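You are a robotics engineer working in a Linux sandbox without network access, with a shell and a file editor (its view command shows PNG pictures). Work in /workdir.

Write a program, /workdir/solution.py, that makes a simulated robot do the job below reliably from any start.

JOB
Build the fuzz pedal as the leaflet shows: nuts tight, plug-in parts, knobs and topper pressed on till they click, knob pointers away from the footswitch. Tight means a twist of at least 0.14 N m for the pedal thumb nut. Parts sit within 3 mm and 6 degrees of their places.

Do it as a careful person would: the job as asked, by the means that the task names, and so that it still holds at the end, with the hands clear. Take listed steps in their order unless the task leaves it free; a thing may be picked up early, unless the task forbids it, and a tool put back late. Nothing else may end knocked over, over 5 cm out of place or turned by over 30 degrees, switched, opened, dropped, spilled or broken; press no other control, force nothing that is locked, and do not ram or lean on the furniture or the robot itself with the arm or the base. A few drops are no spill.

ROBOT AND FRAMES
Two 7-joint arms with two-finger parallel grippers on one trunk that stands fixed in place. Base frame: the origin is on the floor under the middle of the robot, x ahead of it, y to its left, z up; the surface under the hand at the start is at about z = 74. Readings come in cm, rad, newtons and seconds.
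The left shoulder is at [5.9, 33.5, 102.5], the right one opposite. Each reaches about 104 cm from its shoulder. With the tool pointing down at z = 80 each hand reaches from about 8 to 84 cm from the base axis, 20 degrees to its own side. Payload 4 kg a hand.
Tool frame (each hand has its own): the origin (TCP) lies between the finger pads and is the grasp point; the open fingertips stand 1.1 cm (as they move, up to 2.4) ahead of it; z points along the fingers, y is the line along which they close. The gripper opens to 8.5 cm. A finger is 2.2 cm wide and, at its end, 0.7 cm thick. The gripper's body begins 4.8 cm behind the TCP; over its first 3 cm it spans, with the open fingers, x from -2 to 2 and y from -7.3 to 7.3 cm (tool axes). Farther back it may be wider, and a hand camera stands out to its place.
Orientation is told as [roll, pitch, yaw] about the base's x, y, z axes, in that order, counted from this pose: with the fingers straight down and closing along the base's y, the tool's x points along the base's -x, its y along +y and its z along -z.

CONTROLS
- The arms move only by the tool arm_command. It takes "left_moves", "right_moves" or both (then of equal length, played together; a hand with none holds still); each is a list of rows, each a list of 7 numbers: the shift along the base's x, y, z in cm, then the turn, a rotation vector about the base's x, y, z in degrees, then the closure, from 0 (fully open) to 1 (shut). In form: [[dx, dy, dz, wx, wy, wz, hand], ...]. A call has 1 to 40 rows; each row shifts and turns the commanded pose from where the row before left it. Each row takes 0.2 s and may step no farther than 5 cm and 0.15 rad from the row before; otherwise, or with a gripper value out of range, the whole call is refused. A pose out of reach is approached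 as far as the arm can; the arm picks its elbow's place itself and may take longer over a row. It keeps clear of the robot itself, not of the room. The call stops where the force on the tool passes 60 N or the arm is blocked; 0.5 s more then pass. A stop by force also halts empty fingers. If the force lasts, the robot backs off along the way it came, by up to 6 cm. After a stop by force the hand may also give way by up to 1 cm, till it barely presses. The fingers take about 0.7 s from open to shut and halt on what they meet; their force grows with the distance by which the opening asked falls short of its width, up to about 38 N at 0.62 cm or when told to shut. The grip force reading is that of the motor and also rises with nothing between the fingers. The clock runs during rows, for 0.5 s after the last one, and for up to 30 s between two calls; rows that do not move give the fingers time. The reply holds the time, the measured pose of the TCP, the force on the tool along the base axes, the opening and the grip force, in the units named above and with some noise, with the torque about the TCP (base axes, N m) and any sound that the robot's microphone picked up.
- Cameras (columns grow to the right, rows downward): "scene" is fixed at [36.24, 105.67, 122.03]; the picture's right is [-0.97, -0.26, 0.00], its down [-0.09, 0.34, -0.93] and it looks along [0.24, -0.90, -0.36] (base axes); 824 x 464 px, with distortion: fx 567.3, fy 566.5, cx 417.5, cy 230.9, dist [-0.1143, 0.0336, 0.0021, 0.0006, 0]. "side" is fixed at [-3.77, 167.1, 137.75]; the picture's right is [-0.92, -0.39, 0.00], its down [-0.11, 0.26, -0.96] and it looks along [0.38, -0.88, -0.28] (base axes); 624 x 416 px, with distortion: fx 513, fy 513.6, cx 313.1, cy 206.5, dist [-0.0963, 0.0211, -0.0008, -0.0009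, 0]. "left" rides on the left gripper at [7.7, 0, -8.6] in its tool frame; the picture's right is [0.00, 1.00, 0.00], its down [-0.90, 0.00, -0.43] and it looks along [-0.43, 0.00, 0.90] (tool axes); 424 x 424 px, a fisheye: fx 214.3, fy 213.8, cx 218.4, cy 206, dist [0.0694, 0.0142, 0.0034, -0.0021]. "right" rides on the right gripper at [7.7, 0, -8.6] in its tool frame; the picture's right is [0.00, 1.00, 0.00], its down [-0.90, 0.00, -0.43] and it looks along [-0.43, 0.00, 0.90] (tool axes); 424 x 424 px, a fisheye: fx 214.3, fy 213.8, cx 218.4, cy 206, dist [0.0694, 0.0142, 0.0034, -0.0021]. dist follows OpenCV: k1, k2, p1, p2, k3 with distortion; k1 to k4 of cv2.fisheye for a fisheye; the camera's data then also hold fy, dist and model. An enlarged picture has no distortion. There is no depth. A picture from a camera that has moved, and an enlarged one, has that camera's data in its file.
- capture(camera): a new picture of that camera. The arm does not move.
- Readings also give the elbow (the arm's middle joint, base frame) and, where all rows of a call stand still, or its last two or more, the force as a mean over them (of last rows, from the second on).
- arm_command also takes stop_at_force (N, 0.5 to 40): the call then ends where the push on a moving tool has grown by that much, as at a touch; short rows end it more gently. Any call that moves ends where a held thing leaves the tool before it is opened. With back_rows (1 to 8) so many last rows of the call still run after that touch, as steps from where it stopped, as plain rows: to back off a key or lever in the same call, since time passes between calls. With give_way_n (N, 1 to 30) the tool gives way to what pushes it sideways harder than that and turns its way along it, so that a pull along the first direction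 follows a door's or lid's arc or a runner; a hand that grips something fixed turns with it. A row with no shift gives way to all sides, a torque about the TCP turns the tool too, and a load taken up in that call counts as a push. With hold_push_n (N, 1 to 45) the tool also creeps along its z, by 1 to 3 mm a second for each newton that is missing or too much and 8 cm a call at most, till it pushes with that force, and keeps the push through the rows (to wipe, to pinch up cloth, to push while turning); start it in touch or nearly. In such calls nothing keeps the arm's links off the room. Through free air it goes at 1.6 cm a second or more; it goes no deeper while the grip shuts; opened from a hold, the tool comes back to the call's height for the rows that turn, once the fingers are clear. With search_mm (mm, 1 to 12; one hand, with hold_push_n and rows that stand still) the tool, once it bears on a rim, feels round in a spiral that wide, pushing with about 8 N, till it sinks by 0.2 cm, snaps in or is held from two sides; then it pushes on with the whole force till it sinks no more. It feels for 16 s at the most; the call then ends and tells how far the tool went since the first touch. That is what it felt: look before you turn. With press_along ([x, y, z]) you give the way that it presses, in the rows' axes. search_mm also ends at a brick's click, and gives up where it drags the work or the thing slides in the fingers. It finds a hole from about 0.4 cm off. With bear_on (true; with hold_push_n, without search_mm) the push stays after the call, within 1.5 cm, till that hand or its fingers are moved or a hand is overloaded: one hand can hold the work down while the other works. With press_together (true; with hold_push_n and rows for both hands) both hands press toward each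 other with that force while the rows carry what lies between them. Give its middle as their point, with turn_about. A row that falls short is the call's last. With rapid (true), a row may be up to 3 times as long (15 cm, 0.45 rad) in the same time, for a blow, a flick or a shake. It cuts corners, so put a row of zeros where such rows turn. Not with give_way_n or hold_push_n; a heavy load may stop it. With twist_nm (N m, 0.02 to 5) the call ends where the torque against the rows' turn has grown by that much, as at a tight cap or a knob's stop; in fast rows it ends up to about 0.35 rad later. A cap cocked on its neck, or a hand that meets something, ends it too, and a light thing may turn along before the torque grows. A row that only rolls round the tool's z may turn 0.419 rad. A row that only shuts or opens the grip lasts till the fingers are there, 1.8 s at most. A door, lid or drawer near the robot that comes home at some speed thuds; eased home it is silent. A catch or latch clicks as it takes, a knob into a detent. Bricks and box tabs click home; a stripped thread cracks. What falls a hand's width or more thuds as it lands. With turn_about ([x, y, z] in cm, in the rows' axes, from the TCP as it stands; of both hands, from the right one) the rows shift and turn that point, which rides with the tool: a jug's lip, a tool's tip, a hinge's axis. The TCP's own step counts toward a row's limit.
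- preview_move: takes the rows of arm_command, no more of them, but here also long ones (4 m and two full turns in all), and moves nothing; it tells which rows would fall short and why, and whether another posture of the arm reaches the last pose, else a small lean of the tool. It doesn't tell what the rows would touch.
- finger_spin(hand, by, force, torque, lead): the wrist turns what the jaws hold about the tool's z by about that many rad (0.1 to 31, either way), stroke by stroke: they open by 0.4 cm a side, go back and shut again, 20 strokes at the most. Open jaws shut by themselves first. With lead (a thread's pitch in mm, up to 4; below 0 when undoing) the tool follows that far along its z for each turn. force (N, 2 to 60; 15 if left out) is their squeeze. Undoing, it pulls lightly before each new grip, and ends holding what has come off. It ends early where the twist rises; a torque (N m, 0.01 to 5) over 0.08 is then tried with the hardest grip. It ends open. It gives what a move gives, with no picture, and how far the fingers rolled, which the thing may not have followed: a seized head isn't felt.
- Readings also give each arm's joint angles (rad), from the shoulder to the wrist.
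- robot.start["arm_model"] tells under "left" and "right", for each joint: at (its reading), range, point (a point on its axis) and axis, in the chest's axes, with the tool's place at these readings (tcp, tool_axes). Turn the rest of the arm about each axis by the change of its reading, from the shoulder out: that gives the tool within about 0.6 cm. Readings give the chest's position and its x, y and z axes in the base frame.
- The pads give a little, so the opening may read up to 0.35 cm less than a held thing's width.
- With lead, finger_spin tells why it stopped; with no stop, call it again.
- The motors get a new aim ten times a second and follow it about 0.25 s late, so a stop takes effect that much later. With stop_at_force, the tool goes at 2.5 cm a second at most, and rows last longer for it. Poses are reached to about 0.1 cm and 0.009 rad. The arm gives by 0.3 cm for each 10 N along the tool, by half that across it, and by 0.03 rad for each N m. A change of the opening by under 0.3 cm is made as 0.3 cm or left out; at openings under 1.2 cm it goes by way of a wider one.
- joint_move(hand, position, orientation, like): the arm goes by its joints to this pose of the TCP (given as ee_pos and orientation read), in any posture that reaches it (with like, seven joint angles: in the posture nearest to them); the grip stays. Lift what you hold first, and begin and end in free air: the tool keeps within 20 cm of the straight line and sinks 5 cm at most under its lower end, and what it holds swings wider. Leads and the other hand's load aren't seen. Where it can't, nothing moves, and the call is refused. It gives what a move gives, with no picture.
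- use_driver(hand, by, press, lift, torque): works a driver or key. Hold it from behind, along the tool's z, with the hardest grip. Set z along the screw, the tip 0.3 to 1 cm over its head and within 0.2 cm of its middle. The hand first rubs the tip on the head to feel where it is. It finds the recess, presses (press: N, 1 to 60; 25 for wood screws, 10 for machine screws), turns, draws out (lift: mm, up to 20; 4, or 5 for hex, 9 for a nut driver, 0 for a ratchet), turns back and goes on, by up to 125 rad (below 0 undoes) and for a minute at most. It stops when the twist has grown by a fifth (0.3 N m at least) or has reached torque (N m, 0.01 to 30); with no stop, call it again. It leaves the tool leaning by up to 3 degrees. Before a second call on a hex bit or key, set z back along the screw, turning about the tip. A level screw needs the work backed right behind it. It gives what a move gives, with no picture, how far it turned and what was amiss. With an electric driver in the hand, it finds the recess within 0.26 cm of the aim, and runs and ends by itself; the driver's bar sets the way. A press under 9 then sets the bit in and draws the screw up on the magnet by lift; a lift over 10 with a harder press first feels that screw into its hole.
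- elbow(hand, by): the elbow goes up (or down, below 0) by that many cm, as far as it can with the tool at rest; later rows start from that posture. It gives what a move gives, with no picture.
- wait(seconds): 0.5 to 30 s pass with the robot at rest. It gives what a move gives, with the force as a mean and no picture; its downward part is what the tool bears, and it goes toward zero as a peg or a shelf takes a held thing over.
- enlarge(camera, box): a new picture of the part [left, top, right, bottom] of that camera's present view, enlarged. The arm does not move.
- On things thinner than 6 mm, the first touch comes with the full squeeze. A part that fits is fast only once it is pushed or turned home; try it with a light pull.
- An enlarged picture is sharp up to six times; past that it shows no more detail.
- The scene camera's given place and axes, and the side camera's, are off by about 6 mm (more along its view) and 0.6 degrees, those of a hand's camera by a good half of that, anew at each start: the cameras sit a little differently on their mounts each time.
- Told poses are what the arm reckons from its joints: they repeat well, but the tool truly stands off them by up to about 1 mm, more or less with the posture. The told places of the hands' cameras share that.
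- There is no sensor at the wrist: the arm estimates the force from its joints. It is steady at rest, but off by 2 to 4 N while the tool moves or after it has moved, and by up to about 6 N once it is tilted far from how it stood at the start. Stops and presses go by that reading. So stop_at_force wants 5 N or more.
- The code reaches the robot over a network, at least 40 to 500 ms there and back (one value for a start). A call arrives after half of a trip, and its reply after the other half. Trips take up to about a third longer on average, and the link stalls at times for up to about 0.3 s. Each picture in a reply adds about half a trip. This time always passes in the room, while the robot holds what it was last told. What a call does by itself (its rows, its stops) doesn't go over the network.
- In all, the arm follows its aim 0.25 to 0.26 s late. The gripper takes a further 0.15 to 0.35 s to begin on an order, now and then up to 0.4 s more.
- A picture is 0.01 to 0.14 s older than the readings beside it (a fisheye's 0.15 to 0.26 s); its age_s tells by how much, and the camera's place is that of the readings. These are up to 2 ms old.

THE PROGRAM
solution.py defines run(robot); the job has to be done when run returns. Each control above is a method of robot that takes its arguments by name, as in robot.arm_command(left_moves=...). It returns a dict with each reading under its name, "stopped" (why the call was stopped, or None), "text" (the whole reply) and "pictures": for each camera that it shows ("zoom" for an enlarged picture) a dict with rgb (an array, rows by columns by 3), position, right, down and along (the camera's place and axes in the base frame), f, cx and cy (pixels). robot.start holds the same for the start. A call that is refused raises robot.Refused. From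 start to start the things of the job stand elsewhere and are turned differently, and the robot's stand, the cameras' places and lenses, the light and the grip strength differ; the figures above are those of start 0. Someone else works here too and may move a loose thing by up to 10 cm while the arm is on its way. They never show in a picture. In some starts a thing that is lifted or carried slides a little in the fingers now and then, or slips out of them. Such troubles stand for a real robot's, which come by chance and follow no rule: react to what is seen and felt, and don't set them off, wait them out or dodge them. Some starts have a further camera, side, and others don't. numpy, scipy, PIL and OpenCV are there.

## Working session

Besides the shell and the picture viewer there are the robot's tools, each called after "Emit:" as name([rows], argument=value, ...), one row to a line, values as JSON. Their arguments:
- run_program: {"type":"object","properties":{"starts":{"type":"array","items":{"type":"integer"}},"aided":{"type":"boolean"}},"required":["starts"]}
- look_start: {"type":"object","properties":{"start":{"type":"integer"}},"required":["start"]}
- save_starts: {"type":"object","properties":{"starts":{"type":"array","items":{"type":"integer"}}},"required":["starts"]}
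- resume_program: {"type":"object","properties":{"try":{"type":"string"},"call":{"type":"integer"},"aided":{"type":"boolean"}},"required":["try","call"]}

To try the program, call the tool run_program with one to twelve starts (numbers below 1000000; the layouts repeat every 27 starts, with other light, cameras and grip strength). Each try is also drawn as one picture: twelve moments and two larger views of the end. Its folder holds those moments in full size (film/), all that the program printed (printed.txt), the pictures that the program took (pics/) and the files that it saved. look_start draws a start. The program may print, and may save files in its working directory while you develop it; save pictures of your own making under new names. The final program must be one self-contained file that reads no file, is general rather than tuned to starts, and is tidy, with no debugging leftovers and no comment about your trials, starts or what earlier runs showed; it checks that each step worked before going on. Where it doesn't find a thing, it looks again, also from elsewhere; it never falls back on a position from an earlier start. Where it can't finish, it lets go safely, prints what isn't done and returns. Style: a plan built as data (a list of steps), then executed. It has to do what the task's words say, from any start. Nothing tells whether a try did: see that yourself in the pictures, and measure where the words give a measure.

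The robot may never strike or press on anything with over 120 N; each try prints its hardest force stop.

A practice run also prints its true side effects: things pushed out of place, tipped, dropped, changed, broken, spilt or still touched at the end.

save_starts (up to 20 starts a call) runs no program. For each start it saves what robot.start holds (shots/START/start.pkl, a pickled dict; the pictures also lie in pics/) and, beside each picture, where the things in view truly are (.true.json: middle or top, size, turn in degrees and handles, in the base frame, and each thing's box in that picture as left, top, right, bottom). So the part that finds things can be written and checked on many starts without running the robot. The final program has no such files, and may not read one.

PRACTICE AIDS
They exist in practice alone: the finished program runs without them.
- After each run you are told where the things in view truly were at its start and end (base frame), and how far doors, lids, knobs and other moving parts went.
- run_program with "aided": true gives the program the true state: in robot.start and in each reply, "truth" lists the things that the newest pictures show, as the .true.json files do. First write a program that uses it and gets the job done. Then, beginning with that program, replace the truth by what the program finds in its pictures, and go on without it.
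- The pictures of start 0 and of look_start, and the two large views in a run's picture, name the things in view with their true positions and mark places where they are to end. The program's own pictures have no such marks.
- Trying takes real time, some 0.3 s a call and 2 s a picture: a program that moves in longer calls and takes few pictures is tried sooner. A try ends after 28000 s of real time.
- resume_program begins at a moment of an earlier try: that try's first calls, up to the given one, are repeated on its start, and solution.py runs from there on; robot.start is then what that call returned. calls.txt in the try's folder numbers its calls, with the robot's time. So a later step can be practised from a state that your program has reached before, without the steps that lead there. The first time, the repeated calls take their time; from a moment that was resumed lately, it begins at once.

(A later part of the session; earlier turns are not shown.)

```bash
cd /workdir && cat src/p00_head.py src/p40_bench.py
```

```text
"""Builds the fuzz pedal of the leaflet with two arms and their hand cameras.

Lengths are in cm and angles in rad. A pose is a 4 x 4 matrix. A part's own z points up as it
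sits in the pedal; the pedal's own x points from the footswitch to the knobs.
"""
import itertools
from contextlib import suppress
from dataclasses import dataclass
from functools import cache, cached_property

import cv2
import numpy as np
from scipy import ndimage
from scipy.spatial.transform import Rotation

X, Y, Z = np.eye(3)
DEG = np.pi / 180


# ---------------------------------------------------------------------------- poses

def unit(v):
    v = np.asarray(v, float)
    return v / np.maximum(np.linalg.norm(v, axis=-1, keepdims=True), 1e-9)


def rot(vector):
    return cv2.Rodrigues(np.asarray(vector, float))[0]


def rotvec(matrix):
    return Rotation.from_matrix(matrix[:3, :3]).as_rotvec()


def pose(position=(0, 0, 0), axes=None):
    out = np.eye(4)
    out[:3, 3] = position
    if axes is not None:
        out[:3, :3] = axes
    return out


def inv(T):
    return pose(-T[:3, :3].T @ T[:3, 3], T[:3, :3].T)


def at(T, points):
    return np.asarray(points, float) @ T[:3, :3].T + T[:3, 3]


def shifted(T, shift):
    return pose(T[:3, 3] + shift, T[:3, :3])


def turned(T, vector, about):
    R = rot(vector)
    return pose(about + R @ (T[:3, 3] - about), R @ T[:3, :3])


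def angle(a, b):
    return float(np.arccos(np.clip(unit(a) @ unit(b), -1, 1)))


def turn_between(a, b):
    """The shortest turn that takes direction a to direction b, as a rotation vector."""
    axis = np.cross(a, b)
    if np.linalg.norm(axis) < 1e-8:
        axis = np.cross(a, X if abs(unit(a)[0]) < 0.9 else Y)
    return unit(axis) * angle(a, b)


def heading(yaw):
    return np.array([np.cos(yaw), np.sin(yaw), 0.0])


def yaw_of(v):
    return float(np.arctan2(v[1], v[0]))


def wrap(a):
    return (a + np.pi) % (2 * np.pi) - np.pi


def flat(v):
    return np.array([v[0], v[1], 0.0])


def level(T):
    return pose(T[:3, 3], rot(turn_between(T[:3, 2], Z)) @ T[:3, :3])


def gap(a, b):
    return float(np.linalg.norm(a[:3, 3] - b[:3, 3]))


def swivel(a, b):
    return float(np.linalg.norm(rotvec(inv(a) @ b)))


# ---------------------------------------------------------------------------- what is where

TABLE_GUESS = 74.0
NEAR_TILES = [(59, 42), (80, 42), (80, 21), (59, 21), (59, 0), (80, 0), (59, -42), (80, -42), (80, -21), (59, -21)]
WIDER_SEARCH = [([], 0.5), ([(98, -35)], 0.5), ([], 0.2), ([(80, -60), (59, -60), (98, 35), (80, 60), (59, 60)], 0.2), ([], 0.1)]
LIKELY, SURE = 0.48, 0.57


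@dataclass(eq=False)
class Thing:
    """A part or fixture. aligned is false while a knob's pointer or the module's pins have not been seen."""
    kind: Kind
    pose: np.ndarray
    aligned: bool = True
    score: float = 1.0

    @property
    def sure(self):
        return self.score > SURE

    @property
    def place(self):
        return self.pose[:3, 3]


@dataclass(eq=False)
class Spot:
    """A place in a survey picture that may hold a small part, with the share of each colour there.

    doubt is how much better than usual a part has to fit there to be believed.
    """
    strength: float
    place: np.ndarray
    eye: np.ndarray
    colours: dict
    doubt: float

    def promise(self, kinds):
        share = max(sum(self.colours[colour] for colour in kind.colours) if kind.colours else 1 for kind in kinds)
        return self.strength * min(1, 0.4 + 4 * share)


class Bench:
    """Keeps track of the parts, the pedal and whatever else is in the way, and looks for them."""

    def __init__(self, rig):
        self.rig = rig
        self.mat = Thing(MAT, pose([0, 0, TABLE_GUESS + MAT_THICKNESS]))
        self.pedal, self.built, self.astray = None, [(BASE, np.eye(4))], False
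        self.loose, self.fixtures, self.tiles, self.examined = [], [], [], []
        self.ready, self.familiar, self.clutter = {}, [], np.zeros(EXTENT, np.float32)

    @property
    def in_pedal(self):
        return [] if self.pedal is None else [Thing(kind, self.pedal @ seat) for kind, seat in self.built]

    @property
    def things(self):
        return self.loose + self.fixtures + self.in_pedal

    @property
    def table(self):
        return self.mat.place[2] - MAT_THICKNESS

    def support(self, place):
        """The height of what a small part lies on at a place: the topmost plate there, else the mat or the table."""
        levels = [self.table + MAT_THICKNESS * (abs(at(inv(self.mat.pose), place)[:2]) < MAT_HALF).all()]
        for thing in self.things:
            if thing.kind in SLABS and (abs(at(inv(thing.pose), place)[:2]) < PLATES[thing.kind][0]).all():
                levels.append(thing.place[2] + SLABS[thing.kind])
        return max(levels)

    def floor(self, place):
        """About the same, for a place that is only roughly known."""
        support = self.support(place)
        return support if support > self.mat.place[2] + 0.1 else self.table + 0.8

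    def heights(self, things):
        """A map of how high the given things, the mat and the clutter stand on the bench."""
        chart = np.full(EXTENT, self.table, np.float32)
        solids = [at(thing.pose, corners) for thing in things + [self.mat]
                  for corners in thing.kind.shape.corners + PRONGS.get(thing.kind, [])]
        for corners in sorted(solids, key=lambda points: points[:, 2].max()):
            paint(chart, corners, float(corners[:, 2].max()))
        return np.maximum(chart, self.clutter + np.float32(self.table))

    # Pictures.

    def nearer_hand(self, place):
        return min(self.rig.hands, key=lambda hand: np.linalg.norm(hand.shoulder - place))

    def picture(self, hand, points, margin, ignore=()):
        """An enlarged picture of some places that knows which things stand before them."""
        view, points = hand.look(points, margin), np.atleast_2d(points)
        probes = points if len(points) > 1 else points + lattice(margin, 0, margin / 3)
        if hand.load:
            view.screens.append((hand.load.kind.shape, view.tool @ hand.load.held))
        for thing in self.things:
            back = inv(thing.pose)
            if thing not in ignore and thing.kind not in ignore:
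                if thing.kind.shape.hides(at(back, probes), at(back, view.eye), 0).any():
                    view.screens.append((thing.kind.shape, thing.pose))
        return view

    def pictures(self, hand, points, margin, eyes, ignore=()):
        """Pictures from several sides; the eyes are counted outward, leftward and upward from the places."""
        middle = np.atleast_2d(points).mean(0)
        outward = rot(yaw_of(middle - hand.shoulder) * Z)
        views = []
        for eye in eyes:
            hand.travel(hand.viewpoint(middle, middle + outward @ eye))
            views.append(self.picture(hand, points, margin, ignore))
        return views

    # The whole bench.

    def photograph(self, middles):
        for middle in middles:
            place = np.array([*middle, self.mat.place[2] + 0.2])
            hand = self.rig.hands[0 if middle[1] >= 0 else 1]
            hand.travel(hand.viewpoint(place, place + [-2, 0, 32]))
            self.tiles.append(Tile(hand.look(place + lattice(12.5, 0, 12.5)), middle, place[2]))

    def survey(self):
        """Looks over the bench and finds the mat, the pedal and the big parts."""
        self.tiles, self.examined = [], []
        self.photograph(NEAR_TILES)
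        masks, first = colour_masks(mosaic(self.tiles)[0]), self.pedal is None
        if first:
            self.mat.pose, self.fixtures = find_mat(self.tiles, masks, self.mat.place[2]).pose, []
        about_mat = paint(np.zeros(EXTENT, np.uint8), at(self.mat.pose, lattice(1, 0, 1) * [19, 50, 0]), 1) > 0
        *covered, topmost = (kind for kind, _ in self.built if kind in PLATES)
        self.loose = [thing for thing in self.loose if thing.kind not in PLATES]
        for kind in PLATES:
            if kind not in covered and (first or kind is not HOLDER):
                T = self.find_big(kind, masks[kind.colours[0]] & about_mat, PLATES[BASE if kind is topmost else kind][1])
                if T is not None and kind is topmost:
                    self.pedal, self.astray = level(T) if first else nearest_alike(BASE, level(T), self.pedal), False
                elif T is not None:
                    (self.fixtures if kind is HOLDER else self.loose).append(Thing(kind, T))
                    self.ready.setdefault(kind, shifted(T, 0.15 * Z))
                    if first and kind in RESTS:
                        self.fixtures.append(Thing(RESTS[kind], level(shifted(T, (self.mat.place[2] - T[2, 3]) * Z))))
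        if self.astray or self.pedal is None:
            raise Trouble("the pedal is not to be seen")

    def find_big(self, kind, mask, height):
        """The pose of a big part of the mask's colour, or None; it is looked at closely unless it lies as usual."""
        cover, T = best_patch(mask, PLATES[kind][0], np.arange(-90, 90, 5) * DEG, kind is FRAME)
        T = shifted(T, (self.mat.place[2] + height) * Z)
        found = find_plate([tile.view for tile in self.tiles], kind, T)
        if found.score < 0.55 and cover > 0.2 and kind not in (BASE, HOLDER):
            middle = np.array([*T[:2, 3], self.mat.place[2] + 2])
            views = self.pictures(self.nearer_hand(middle), middle, 13, [(-3, 8, 30), (-3, -8, 30), (5, 0, 30)], list(PLATES))
            found = max(found, find_tipped_plate(views, kind, T, middle), key=lambda result: result.score)
        return found.pose if found.score > 0.4 else None

    def strangers(self):
        """The map of what is neither mat nor table nor a known thing."""
        rgb, source = mosaic(self.tiles)
        masks = colour_masks(rgb)
        strange = (source >= 0) & ~(masks["wood"] | masks["gold"])
        for number, tile in enumerate(self.tiles):
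            strange[tile.window] &= ~(tile.cover(self.things, 0.6) & (source[tile.window] == number))
        strange = paint(strange.astype(np.uint8), at(self.mat.pose, lattice(1, 0, 1) * [16.5, 38.5, 0]), 0)
        strange[:cells(self.mat.place - (MAT_HALF[0] + 2) * X)[0]] = 0
        return strange

    def map_clutter(self):
        """Takes whatever is strange to rise steeply from its rim."""
        strange = cv2.morphologyEx(self.strangers(), cv2.MORPH_OPEN, disc(0.15))
        strange = ndimage.binary_fill_holes(cv2.morphologyEx(strange, cv2.MORPH_CLOSE, disc(0.5))).astype(np.uint8)
        depth = cv2.distanceTransform(strange, cv2.DIST_L2, 3) * CELL
        self.clutter = np.where(strange, 0.8 + 2.5 * depth, 0).astype(np.float32)

    def spots(self, on_plates):
        """Places that may hold a small part; familiar ones, and those on other things or off the table, count for less."""
        known = [fittings(t) if on_plates and t.kind in SLABS else t for t in self.things
                 if not on_plates or t.kind not in RESTS.values()]
        strange = ndimage.binary_fill_holes(cv2.dilate(self.strangers(), disc(0.4)))
        pieces, _ = ndimage.label(strange)
        long = np.array([False] + [max(s.stop - s.start for s in box) * CELL > 7 for box in ndimage.find_objects(pieces)])[pieces]
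        broad = long & (cv2.morphologyEx(strange.astype(np.uint8), cv2.MORPH_OPEN, disc(2.6)) > 0)
        found = []
        for tile in self.tiles:
            for strength, place in tile.spots(known):
                beyond = np.linalg.norm(place - tile.middle) - min(np.linalg.norm(place - t.middle) for t in self.tiles)
                on_mat = at(inv(self.mat.pose), place)[:2]
                corner, off_table = np.linalg.norm(abs(on_mat) - MAT_HALF) < 1.3, on_mat[0] < -MAT_HALF[0] - 4.5
                familiar = any(np.linalg.norm(place - other) < 0.7 for other in self.familiar)
                odds = 4 if broad[cells(place)] or off_table else 3 if familiar else 1.6 if corner or long[cells(place)] else 1
                around = colour_masks(tile.view.sample(tile.view.pixels(place + lattice(0.6, 0, 0.1)), tile.view.rgb))
                found.append(Spot(strength / odds / (1 + beyond / 15), place, tile.view.eye,
                                  {colour: mask.mean() for colour, mask in around.items()}, 0.06 * (odds > 1) + 0.06 * familiar))
        return found

    # Small parts.

    def examine(self, place, kinds=SMALL_KINDS, hand=None, height=None, doubt=0.0):
        """Looks closely at a place from three sides and notes the small part that lies there, if any."""
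        place = np.array([*place[:2], height or self.floor(place) + 0.5])
        eyes = [(-3, 7, 21), (-3, -7, 21), (6, 0, 21)]
        views = self.pictures(hand or self.nearer_hand(place), place, 2.8, eyes, ignore=SMALL_KINDS)
        fits = recognise(views, place, kinds)
        if not fits or fits[0][1].score - doubt < LIKELY or not self.has_room(*fits[0]):
            return None
        kind, result = fits[0]
        thing = Thing(kind, self.at_rest(views, kind, result.pose), score=result.score - doubt)
        if kind is MODULE:
            thing.aligned = hint_share(views, kind, thing.pose) > 0.55
        if kind in KNOBS:
            turn = pointer_of(views, thing.pose)
            thing.aligned = turn is not None and thing.pose[2, 2] > 0.95
            thing.pose = thing.pose @ pose(axes=rot((turn or 0) * Z))
        self.loose = [t for t in self.loose if t.kind in PLATES or gap(t.pose, thing.pose) > 0.9] + [thing]
        return thing

    def has_room(self, kind, result):
        """Whether a loose part can be as fitted: not sunk into a plate, nor afloat, nor where a part is built in."""
        T, points = result.pose, at(result.pose, kind.hull)
        afloat = (points[:, 2] - self.heights(self.things)[cells(points)]).min() > 0.6 and result.score < 0.7
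        sunk = T[2, 3] < self.floor(T[:3, 3]) - 0.5
        return not afloat and not sunk and all(t.kind in PLATES or gap(t.pose, T) > 0.9 for t in self.in_pedal)

    def at_rest(self, views, kind, T):
        """Sets a fitted part square on the mat or the table if it is nearly so."""
        upward = T[2, :3]
        axis = int(abs(upward).argmax())
        ideal = np.sign(upward[axis]) * np.eye(3)[axis]
        if kind.round and abs(upward[2]) < 0.7:
            ideal = unit(flat(upward))
        if angle(upward, ideal) > (8 if kind.round else 5) * DEG:
            return T
        square = T @ pose(axes=rot(turn_between(ideal, upward)))
        sunk = self.support(T[:3, 3]) - at(square, kind.shape.skin)[:, 2].min()
        square = shifted(square, sunk * (abs(sunk) < 0.45) * Z)
        return fit(views, kind.shape, square, 0.1, (0.3, 0.3, 0.001, 0.0001, 0.0001, 0.1)).pose

    def lacking(self, wanted, kinds=SMALL_KINDS, surely=False):
        found = [thing.kind for thing in self.loose if thing.sure or not surely]
        return [kind for kind in kinds if wanted.count(kind) > found.count(kind)]

    def search(self, wanted, least, on_plates):
        """Examines the spots of at least the given promise till no wanted small part is lacking."""
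        spots, misses = self.spots(on_plates), 0
        while (lacking := self.lacking(wanted, surely=True)) and spots and misses < 8:
            spot = max(spots, key=lambda each: each.promise(lacking))
            if spot.promise(lacking) < least:
                break
            spots.remove(spot)
            explained = any(t.kind.shape.hides(at(inv(t.pose), [spot.place]), at(inv(t.pose), spot.eye), 0.4)[0]
                            for t in self.loose if t.kind not in PLATES)
            if not explained and all(np.linalg.norm(spot.place - other) > 1.5 for other in self.examined):
                found = None
                with suppress(OutOfReach):
                    found = self.examine(spot.place, doubt=spot.doubt)
                if not found or np.linalg.norm(flat(found.place - spot.place)) > 0.5:
                    self.examined.append(spot.place)
                misses += not (found and found.sure)
        return not lacking

    def take_stock(self, wanted):
        """Finds the parts that are wanted, looking farther out if need be."""
        begun = self.pedal is not None
        self.survey()
        for middles, least in WIDER_SEARCH:
            self.photograph(middles)
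            if self.search(wanted, least, on_plates=begun):
                break
        for thing in [thing for thing in self.loose if not thing.sure]:
            if sum(t.kind is thing.kind and t.score > thing.score for t in self.loose) >= wanted.count(thing.kind):
                self.loose.remove(thing)
        if not self.familiar and not self.lacking(wanted):
            self.familiar = [spot.place for spot in self.spots(on_plates=True)]
        self.map_clutter()


def fittings(thing):
    """What stands on a plate, and the plate's rim and holes."""
    (x, y), top = PLATES[thing.kind][0], SLABS[thing.kind]
    solids = [solid for solid in thing.kind.shape.solid if solid.skin(99)[:, 2].max() > top + 0.01]
    solids += [Cone(mark.radius, top - 0.1, top, mark.middle[:2]) for mark in thing.kind.shape.drawn if isinstance(mark, Ring)]
    solids += [Box((a * x, a * (x - 0.1)), (b * y, b * (y - 0.1)), (top - 0.1, top)) for a in (-1, 1) for b in (-1, 1)]
    return Thing(Kind("fittings", Shape(bulk=solids), ()), thing.pose)


def nearest_alike(kind, T, reference, pointer=False):
    """Of the poses in which a part looks the same as in T, the one turned least from the reference.

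    A knob counts as round unless its pointer matters.
    """
    alike = [T] + [T @ pose(axes=rot(np.pi * axis)) for axis in kind.same]
    if kind.round and not (pointer and kind in KNOBS):
        alike = [pose(A[:3, 3], rot(turn_between(reference[:3, 2], A[:3, 2])) @ reference[:3, :3]) for A in alike]
    return max(alike, key=lambda A: np.trace(A[:3, :3].T @ reference[:3, :3]))
```

```bash
cd /workdir && cat src/p50_grasps.py src/p60_handler.py
```

```text
# ---------------------------------------------------------------------------- how to hold a part

AZIMUTHS = np.arange(24) * 15 * DEG
TILTS = np.arange(-55, 56, 5) * DEG
STEEPEST = 58 * DEG
CLEARANCE = 0.08
HOVER = 4.0

# A transistor that stands on its head is set down at such a slope that it topples onto its side.
TOPPLING = 0.5

# Where the middle of a grip may lie on the pad: across it, and inward from its tip.
ON_PAD = np.array(list(itertools.product(np.arange(-6, 7) * 0.15, np.arange(-4, 8) * 0.15)))


@dataclass(eq=False)
class Grip:
    """A way to pinch a part, in its own axes: the patch is where the pads may touch, around the middle."""
    middle: np.ndarray
    jaw: np.ndarray
    width: float
    patch: np.ndarray
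    size: float
    cost: float = 0.0
    rough: bool = False


def flat_grip(middle, jaw, width, first, second, cost=0.0):
    """A grip on two flat faces that reach as far as the vectors first and second."""
    steps = np.linspace(-0.9, 0.9, 9)
    patch = np.array([a * first + b * second for a in steps for b in steps])
    size = 2.4 * np.sqrt(np.linalg.norm(first) * np.linalg.norm(second))
    return Grip(np.array(middle, float), jaw, width, patch, size, cost)


def grips(kind, T):
    """The ways to pinch a part that lies in the pose T."""
    if kind.round:
        width, low, high = BARRELS[kind]
        line, upward = np.linspace(low - high, high - low, 21)[:, None] / 2 * Z, T[2, :3]
        if abs(upward[2]) > 0.995:
            jaws = [unit(flat(heading(azimuth) @ T[:3, :3])) for azimuth in AZIMUTHS[:12]]
        else:
            jaws = [rot(roll * DEG * Z) @ unit(np.cross(Z, upward)) for roll in (0, -15, 15, -30, 30)]
        found = [Grip((low + high) / 2 * Z, jaw, width, line, high - low) for jaw in jaws]
        ends = kind.hull[:, 2]
        return found + [flat_grip((ends.max() + ends.min()) / 2 * Z, Z, np.ptp(ends), 0.3 * width * X, 0.3 * width * Y, 1.0)]
    if kind is MODULE:
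        return [flat_grip(0 * Z, Y, 2.2, 0.6 * X, 0.65 * Z), flat_grip(0 * Z, X, 1.2, 1.1 * Y, 0.65 * Z),
                flat_grip(-0.25 * Z, Z, 1.8, 0.8 * Y, 0.2 * X, 1.0)]
    if kind is BATTERY:
        return [flat_grip(0 * Z, Y, 4.8, 1.3 * X, 0.85 * Z), flat_grip(0 * Z, X, 2.6, 1.3 * Y, 0.85 * Z),
                flat_grip(0 * Z, Z, 1.7, 1.3 * Y, 1.3 * X)]
    if kind is BOARD:
        return [flat_grip((*FOOTSWITCH, BOARD_TOP + 0.9), Y, 1.8, 0.9 * X, 0.9 * Z)]
    if kind is FRAME:
        return [flat_grip((x, y, 3.2), Y, 0.25, 1.0 * X, 0.8 * Z, abs(x) / 8) for x in (-4, -3, 0, 3, 4) for y in (-6.375, 6.375)]
    return [flat_grip((0.5, 0, FACE_TOP + 2.05), rot(roll * DEG * Y) @ X, 0.7, 0.9 * Y, rot(roll * DEG * Y) @ (0.8 * Z), abs(roll) / 40)
            for roll in (0, -10, 10, -20, 20, -30, 30)]


def rough_grips(kind, T):
    """Level pinches from all sides, for a part that is hemmed in; it turns as the fingers shut."""
    found, points = [], kind.hull
    for azimuth in AZIMUTHS[:12]:
        jaw, across = heading(azimuth) @ T[:3, :3], heading(azimuth + np.pi / 2) @ T[:3, :3]
        middle = jaw * ((points @ jaw).max() + (points @ jaw).min()) / 2
        found.append(flat_grip(middle, jaw, np.ptp(points @ jaw), 0.4 * across, 0.4 * T[2, :3], 3.0))
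        found[-1].rough = True
    return found


def pad_places(width):
    return np.stack([ON_PAD[:, 0], 0 * ON_PAD[:, 0], tip_of(width) - ON_PAD[:, 1]], 1)


def looseness(grip, held_axes):
    """For each place on the pad, a cost for how little of the grip's patch the pad covers."""
    patch = grip.patch @ held_axes.T
    inside = np.minimum(PAD_HALF - 0.05 - abs(patch[:, 0] + ON_PAD[:, :1]), ON_PAD[:, 1:] - patch[:, 2])
    shares = np.array([(inside > 0).mean(1), np.clip(inside / 0.3, 0, 1).mean(1)])
    touched, covered = grip.size * (shares if np.ptp(grip.patch[:, :2]) == 0 else np.sqrt(shares))
    cost = 8 * np.maximum(0, 1 - covered / min(grip.size, 2.4)) ** 2 + 0.5 * ON_PAD[:, 0] ** 2 + grip.cost
    return np.where(touched > 0.42, cost, np.inf)


@cache
def gripper_points(width, opening, shut_too):
    """Points on the fingers as they shut from opening to width, and points on the rest of the gripper."""
    boxes, reach = gripper_boxes(opening), tip_of(width) - tip_of(opening)
    tips = [boxes[k].skin(0.3) + reach * Z for k in (7, 8, 12, 13)] + [gripper_boxes(width)[k].skin(0.3) for k in (7, 12) if shut_too]
    rest = [box.skin(1.1 if box.ends[0, 2] > -14 else 2.5) for k, box in enumerate(boxes) if k not in (7, 8, 12, 13)]
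    return np.concatenate(tips), np.concatenate(rest)


@dataclass
class Move:
    """A part's way from one pose to another in one grasp; held is its pose in the tool's frame."""
    cost: float
    hand: Hand
    grip: Grip
    held: np.ndarray
    opening: float
    target: np.ndarray


class Planner:
    """Chooses the hand, the grasp and, if one grasp will not do, a place to set the part down in between."""

    def __init__(self, bench, thing, obstacles=None):
        self.bench, self.thing, self.kind = bench, thing, thing.kind
        if obstacles is None:
            obstacles = [t for t in bench.things if t is not thing] + (self.bulk_of(thing) if self.kind in PLATES else [])
        self.chart = bench.heights(obstacles)
        self.charts = [cv2.dilate(self.chart, disc(margin)).ravel() for margin in (0.1, 0.3, 0.8)]
        self.sites = {}

    @staticmethod
    def bulk_of(thing):
        """A big part as an obstacle to the fingers that take it; they may reach under the face plate's handle."""
        solids = [s for s in thing.kind.shape.solid if thing.kind is not FACE or not isinstance(s, Box) or s.ends[0, 2] < FACE_TOP]
        return [Thing(Kind("bulk", Shape(bulk=solids), ()), thing.pose)]

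    def room(self, points, axes, origins, chart):
        """For each origin of the tool, how far the lowest of the points stays over a chart."""
        points = points @ axes.T
        points = points[points[:, 2] < self.bench.table + 14 - origins[:, 2].min()]
        if not len(points):
            return np.full(len(origins), 9.0)
        index = (np.round(points[:, :2] / CELL).astype(np.int32) @ [EXTENT[1], 1])[:, None] + np.ravel_multi_index(cells(origins), EXTENT)
        return (points[:, 2:].astype(np.float32) - chart.take(index, mode="clip")).min(0) + origins[:, 2]

    def site(self, middle, axes, width, opening):
        """For each hand and place on the pad, the cost of having the tool there with the given axes."""
        key = (np.round(middle, 1).tobytes(), np.round(axes * 50).astype(int).tobytes(), width, opening)
        if key not in self.sites:
            self.sites[key] = None
            tool = pose(middle - axes @ [0, 0, tip_of(width)], axes)
            strains = np.array([max(hand.strain(shifted(tool, z * Z)) for z in (0, HOVER)) for hand in self.bench.rig.hands])
            if strains.min() < np.inf:
                origins = middle - pad_places(width) @ axes.T
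                tips, rest = gripper_points(width, opening, self.kind not in PLATES)
                tight, wide = (self.room(tips, axes, origins, chart) for chart in self.charts[:2])
                body = np.repeat(self.room(rest, axes, origins[1::3], self.charts[2]), 3)
                cost = 1.5 * (wide < CLEARANCE) + 4 * np.maximum(0, 0.2 - tight) + np.maximum(0, 1.2 - body)
                cost = np.where((tight > CLEARANCE) & (body > 0.3), cost + (angle(axes[:, 2], -Z) / STEEPEST) ** 2, np.inf)
                if cost.min() < np.inf:
                    self.sites[key] = 1.5 * strains[:, None] + cost
        return self.sites[key]

    def picks(self, T, ways=None):
        """The grasps of the part in the pose T: grip, the part's axes in the tool, opening, costs."""
        found = []
        for grip in ways or grips(self.kind, T):
            for sign, tilt in itertools.product((1, -1), TILTS):
                jaw = sign * T[:3, :3] @ grip.jaw
                ahead = unit(jaw[2] * jaw - Z)
                axes = np.stack([np.cross(jaw, ahead), jaw, ahead], 1) @ rot(-tilt * Y)
                if abs(jaw[2]) > 0.55 or -axes[2, 2] < np.cos(STEEPEST):
                    continue
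                for spare, worry in ((1.0, 0.0), (0.6, 1.0)):
                    opening = max(grip.width + spare, 1.25)
                    costs = self.site(at(T, grip.middle), axes, grip.width, opening)
                    if costs is not None:
                        costs = costs + looseness(grip, axes.T @ T[:3, :3]) + worry + 3 * abs(jaw[2]) * (self.kind is not FACE)
                        if costs.min() < np.inf:
                            found.append((grip, axes.T @ T[:3, :3], opening, costs))
        return sorted(found, key=lambda pick: pick[3].min())

    def transfer(self, picks, targets, leaning=None):
        """The cheapest move that takes one of the picks to one of the target poses, or None.

        leaning gives the cost of the tool's axes at the target.
        """
        best, turns = None, np.array([T[:3, :3] for T in targets])
        for grip, held_axes, opening, pick_costs in picks:
            if best and pick_costs.min() >= best.cost:
                break
            tools = turns @ held_axes.T
            for k in np.flatnonzero((-tools[:, 2, 2] > np.cos(STEEPEST)) & (abs(tools[:, 2, 1]) < 0.55)):
                extra = leaning(tools[k]) if leaning else 0.0
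                if extra + pick_costs.min() >= (best.cost if best else np.inf):
                    continue
                costs = self.site(at(targets[k], grip.middle), tools[k], grip.width, max(grip.width + 0.6, 1.25))
                if costs is not None:
                    costs = costs + pick_costs + extra
                    hand, place = np.unravel_index(costs.argmin(), costs.shape)
                    if costs.min() < (best.cost if best else np.inf):
                        held = pose(pad_places(grip.width)[place] - held_axes @ grip.middle, held_axes)
                        best = Move(float(costs.min()), self.bench.rig.hands[hand], grip, held, opening, targets[k])
        return best

    def free_spots(self, keep_out=None):
        """For each hand, the handiest place on the mat with room around it."""
        blocked = abs(self.chart - self.bench.mat.place[2]) > 0.1
        room = cv2.distanceTransform((~blocked).astype(np.uint8), cv2.DIST_L2, 3) * CELL
        if keep_out is not None:
            room[keep_out] = 0
        places = np.argwhere(room[::5, ::5] > self.kind.shape.radius + 1.2) * 5
        points = np.column_stack([places * CELL + CORNER, np.full(len(places), self.bench.mat.place[2])])
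        spots = []
        for hand in self.bench.rig.hands if len(places) else []:
            distance = np.linalg.norm(flat(hand.shoulder) - points * [1, 1, 0], axis=1)
            worth = np.minimum(room[tuple(places.T)], 5.5) - 0.2 * abs(distance - 54) - 0.01 * np.linalg.norm(points - self.thing.place, axis=1)
            spots.append(points[worth.argmax()])
        return spots

    def resting(self, spot, upward):
        """The poses, one for each azimuth, of the part on a spot with the given direction of its own upward."""
        axes = rot(turn_between(upward, Z))
        height = 0.15 - (self.kind.shape.skin @ axes.T)[:, 2].min()
        return [pose(spot + height * Z, rot(azimuth * Z) @ axes) for azimuth in AZIMUTHS]

    def sides(self, picks):
        """The directions in the part that may point up when it is set down."""
        if not self.kind.round:
            return [X, -X] if self.kind is MODULE else [Z, -Z]
        across = [unit(flat(self.thing.pose[2, :3]))] * bool(abs(self.thing.pose[2, 2]) < 0.95)
        for grip, held_axes, _, _ in picks:
            side = -unit(flat(held_axes[2]))
            if abs(grip.jaw[2]) < 0.5 and abs(held_axes[2, 2]) < 0.77 and len(across) < 3 and all(side @ other < 0.8 for other in across):
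                across.append(side)
        if self.kind is TRANSISTOR:
            return across + [unit(side - TOPPLING * Z) for side in across if self.thing.pose[2, 2] < -0.7]
        return [Z] + [-Z] * bool(self.kind.same) + across

    def route(self, seats, leaning, keep_out=None):
        """The next move toward one of the seats, and whether it ends there."""
        picks = self.picks(self.thing.pose)
        direct = self.transfer(picks, seats, leaning) if self.thing.aligned and seats else None
        if direct and direct.cost < 7 or self.kind in PLATES:
            return direct, True
        best, best_cost, spots = direct, direct.cost if direct else np.inf, self.free_spots(keep_out)
        for spot, upward in itertools.product(spots, self.sides(picks)):
            poses = self.resting(spot, upward)
            all_alike = self.kind.round and self.kind not in KNOBS and abs(upward[2]) > 0.99
            for targets in [poses] if all_alike else [[T] for T in poses]:
                move = self.transfer(picks, targets)
                if move and 3 + 0.6 * move.cost < best_cost:
                    cost = 2 + 0.6 * move.cost + self.onward(move.target, spot, seats, leaning)
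                    if cost < best_cost:
                        best, best_cost = move, cost
        if best is None:
            picks = self.picks(self.thing.pose, rough_grips(self.kind, self.thing.pose))
            places = [T for spot in spots for T in self.resting(spot, self.thing.pose[2, :3])]
            return self.transfer(picks, places) if places else None, False
        return best, best is direct

    def onward(self, T, spot, seats, leaning):
        """Roughly what it costs to get the part from a pose between moves to its seat."""
        T = shifted(T, -0.15 * Z)
        upright = self.kind.round and abs(T[2, 2]) > 0.99
        if not seats or upright and not self.thing.aligned:
            return 1.0 if upright else 3.0
        picks = self.picks(T, None if upright else grips(self.kind, T)[:1 if self.kind.round else 2])
        move = self.transfer(picks, seats, leaning) if self.kind not in KNOBS or upright else None
        if move or upright:
            return move.cost if move else 12.0
        if self.kind in PRONGS:
            return 15.0
        move = self.transfer(picks, self.resting(spot, Z))
        return 4 + 0.6 * move.cost if move else np.inf


def seat_poses(kind, T):
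    """The poses in which a part counts as being in the pose T."""
    alike = [T] + [T @ pose(axes=rot(np.pi * axis)) for axis in kind.same]
    if kind.round and kind not in KNOBS:
        alike = [pose(A[:3, 3], rot(azimuth * Z) @ np.diag([1, 1, 1] if A[2, 2] > 0 else [1, -1, -1])) for A in alike for azimuth in AZIMUTHS]
    return alike


def in_good_view(axes):
    """The cost of the tool's axes at a seat: the camera should look down on it."""
    return 2 * max(0.0, 0.25 - axes[2, 0]) + 10 * max(0.0, -0.2 - axes[2, 0])


def straight_down(axes):
    return 0.0 if -axes[2, 2] > 0.9995 else np.inf


# ---------------------------------------------------------------------------- handling parts

TOUCH = 6.0
HEADROOM = 2.2
DOWNWARD = [0, 0, -1]

# How a part may sit otherwise than it was taken: nearly as it was, shifted, or turned about the jaws' line too.
AS_TAKEN, SHIFTED, TURNED = (0.05, 0.02, 0.05, 0.002, 0.002, 0.002), (0.2, 0.05, 0.2, 0.002, 0.002, 0.002), (0.2, 0.05, 0.2, 0.02, 0.1, 0.02)
SAGGED = (1, 1, 1, 0.1, 0.1, 0.1)


@dataclass
class Load:
    """A part between the fingers: held is its pose in the tool's frame, origin where it was taken from."""
    kind: Kind
    grip: Grip
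    held: np.ndarray
    origin: np.ndarray
    skyline: np.ndarray

    def lowered(self, poses, first, last):
        """A way through the air, brought down to keep just well over what is below; first and last are its ends' least heights."""
        points = np.concatenate([*gripper_points(self.grip.width, self.grip.width, False), at(self.held, self.kind.hull)])
        spare = np.array([(p[:, 2] - self.skyline[cells(p)]).min() - HEADROOM for p in (at(T, points) for T in poses)])
        spare = ndimage.minimum_filter1d(spare, 3, mode="nearest")
        spare[[0, -1]] = np.minimum(spare[[0, -1]], [poses[0][2, 3] - first, poses[-1][2, 3] - last])
        rows = np.arange(len(poses))
        drops = (np.maximum(spare, 0) + 0.8 * abs(rows[:, None] - rows)).min(1)
        return [shifted(T, -drop * Z) for T, drop in zip(poses, drops)]


def way_in(tool):
    """The direction from which the fingers come to a pose: upward, but square to the jaws."""
    jaw = tool[:3, 1]
    return unit(Z - jaw[2] * jaw)


def centred(held, grip):
    """A part's pose in the tool once the pads have squared it up between them."""
    jaw = held[:3, :3] @ grip.jaw
    held = turned(held, turn_between(jaw, np.sign(jaw[1]) * Y), at(held, grip.middle))
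    return shifted(held, -at(held, grip.middle)[1] * Y)


def better(usual, other, margin):
    """The other fit if it beats the usual one by the margin."""
    return other if other.score > usual.score + margin else usual


def pinches(hand, grip):
    return (0.5 if grip.rough else grip.width - min(0.45, 0.6 * grip.width)) < hand.opening < grip.width + 0.25


def holds(hand):
    return hand.load is not None and pinches(hand, hand.load.grip)


class Handler:
    """Picks parts up and sets them down."""

    def __init__(self, rig):
        self.rig, self.bench = rig, Bench(rig)
        self.last_seen = None

    def descend(self, hand, T, force=TOUCH):
        """Goes gently to a pose below and tells how far short of it the tool ends."""
        hand.slide(T, 0.5, stop_at_force=force)
        return float(hand.pose[2, 3] - T[2, 3])

    def sink(self, hand, T):
        """Goes gently straight down to the height of a pose."""
        return self.descend(hand, shifted(hand.aim, (T[2, 3] - hand.aim[2, 3]) * Z))

    def steady(self, hand, T, within=0.05, tries=3):
        """Comes down to a pose nearby, and does so again, allowing for the miss, till it is met well."""
        aim = T
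        for _ in range(tries):
            hand.follow(straight(hand.aim, shifted(aim, 0.8 * Z), 1.5) + [shifted(aim, z * Z) for z in (0.8, 0.4, 0)], rest=2)
            miss = T[:3, 3] - hand.pose[:3, 3]
            if np.linalg.norm(flat(miss)) < within and abs(miss[2]) < 0.2:
                break
            aim = shifted(pose(hand.aim[:3, 3], T[:3, :3]), 0.8 * miss)

    def confirm(self, hand, thing):
        """Checks that a part still lies where it was, and touches up its pose.

        Seen at a flat angle, it takes a second picture from higher up to tell how far off it is.
        """
        shape, big = thing.kind.shape, thing.kind in PLATES
        views = [self.bench.picture(hand, at(thing.pose, shape.skin) if big else thing.place, 1.0 + shape.radius * (not big), [thing])]
        if not big and unit(views[0].eye - thing.place)[2] < 0.72:
            hand.slide(shifted(hand.aim, 6 * Z), rest=3)
            views.append(self.bench.picture(hand, thing.place, 1.0 + shape.radius, [thing]))
        slack = (1, 1, 0.5, 0.05, 0.05, 0.1) if big else (0.3, 0.3, 0.3 if views[1:] else 0.01, 0.005, 0.005, 0.1)
        result = refit(views, shape, thing.pose, (0.25, 0.5, 0.8) if big else (0.15, 0.3, 0.5), slack)
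        if result.points > 15:
            if result.score < (0.38 if big else 0.25) or colour_share(views, thing.kind, result.pose) < 0.15 * (not big):
                raise Trouble(f"the {thing.kind.name} is no longer where it was")
            thing.pose = nearest_alike(thing.kind, result.pose, thing.pose)

    def hover(self, T, move):
        """Brings the opened hand over a part in the pose T."""
        tool = T @ inv(move.held)
        move.hand.set_opening(move.opening, now=False)
        move.hand.travel(shifted(tool, HOVER * way_in(tool)))

    def take_hold(self, thing, move):
        hand, tool = move.hand, thing.pose @ inv(move.held)
        self.steady(hand, shifted(tool, 2.2 * way_in(tool)), 0.09, 2)
        tool = shifted(hand.aim, -2.2 * way_in(tool))
        if all(self.descend(hand, tool) > 0.3 for _ in range(2)):
            raise Trouble(f"the fingers met something on their way to the {thing.kind.name}")
        hand.set_opening(0)
        if not pinches(hand, move.grip):
            raise Trouble(f"the fingers did not get the {thing.kind.name}")

    def pick_up(self, thing, move):
        hand = move.hand
        self.hover(thing.pose, move)
        self.bench.loose.remove(thing)
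        self.last_seen = thing.place
        skyline = cv2.dilate(np.maximum(self.bench.heights(self.bench.things), np.float32(self.bench.mat.place[2] + 0.8)), disc(2.0))
        self.confirm(hand, thing)
        self.take_hold(thing, move)
        hand.load = Load(thing.kind, move.grip, centred(inv(hand.pose) @ thing.pose, move.grip), thing.pose, skyline)
        stopped = hand.slide(shifted(hand.aim, 2.5 * Z), 0.9)
        if stopped or not holds(hand):
            raise Trouble(f"the {thing.kind.name} did not come up: {stopped}")

    def look_at_load(self, hand):
        """Finds out from a picture, which it gives, how the part really sits between the fingers."""
        load = hand.load
        shape = load.kind.shape
        view = hand.look(at(hand.pose @ load.held, shape.skin), 0.7)
        view.camera, view.screens = hand.mount, [(gripper_shape(hand.opening), np.eye(4))]
        if hand.burdened:
            slack, margin = SAGGED, 0.0
            result = refit([view], shape, load.held, (0.25, 0.5, 0.8), slack)
        else:
            slack, margin = TURNED, 0.07 if load.kind is NUT else 0.17
            fits = [refit([view], shape, load.held, (0.12, 0.25), each) for each in (AS_TAKEN, SHIFTED, TURNED)]
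            result = better(better(fits[0], fits[1], 0.08), fits[2], margin)
        if result.score < 0.55:
            turns = np.arange(-30, 31, 3) * DEG / (3 if hand.burdened else 1)
            poses = [turned(load.held, a * Y, at(load.held, load.grip.middle)) for a in turns]
            start = scan([view], shape, poses, lattice(0.8, 0, 0.06)[:, [0, 2, 1]], 0.08)[0][1]
            result = better(result, refit([view], shape, start, (0.1, 0.3), slack), margin * (result.score > 0.35))
        if result.score < 0.35:
            raise Trouble(f"the {load.kind.name} is not to be seen between the fingers")
        load.held = nearest_alike(load.kind, result.pose, load.held)
        return view

    def let_go(self, hand):
        """Opens the fingers a little and lifts them clear."""
        hand.set_opening(min(max(hand.opening + 0.75, 1.25), FULL_OPENING))
        hand.load = None
        hand.slide(shifted(hand.aim, 2.5 * way_in(hand.aim)), 0.9)

    def set_down(self, hand, T):
        """Lays the held part down in the pose T and looks how it has come to rest."""
        kind = hand.load.kind
        hand.travel(shifted(T @ inv(hand.load.held), HOVER * Z))
        with suppress(Trouble):
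            self.look_at_load(hand)
        tool = nearest_alike(kind, T, hand.pose @ hand.load.held) @ inv(hand.load.held)
        if not hand.within_easy_turn(tool):
            part = hand.aim @ hand.load.held
            tool = shifted(hand.aim, (at(T, kind.hull)[:, 2].min() - at(part, kind.hull)[:, 2].min()) * Z)
        hand.slide(shifted(tool, 1.5 * Z))
        self.descend(hand, shifted(tool, -0.2 * Z))
        self.let_go(hand)
        self.last_seen = T[:3, 3]
        thing = Thing(kind, T) if kind in PLATES else self.bench.examine(T[:3, 3], [kind], hand)
        if thing is None:
            raise Trouble(f"the {kind.name} did not stay where it was set down")
        if kind in PLATES:
            self.bench.loose.append(thing)
        thing.score = 1.0
        return thing

    def free_hands(self):
        """After a trouble: puts back what is still held, and lifts the hands."""
        for hand in self.rig.hands:
            with suppress(Trouble):
                if holds(hand):
                    self.set_down(hand, shifted(hand.load.origin, 0.15 * Z))
            if holds(hand):
                raise Trouble(f"the {hand.load.kind.name} could not be put back")
            if hand.load:
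                self.last_seen = (hand.pose @ hand.load.held)[:3, 3]
            if hand.load or hand.closure > 0.9:
                self.let_go(hand)
```

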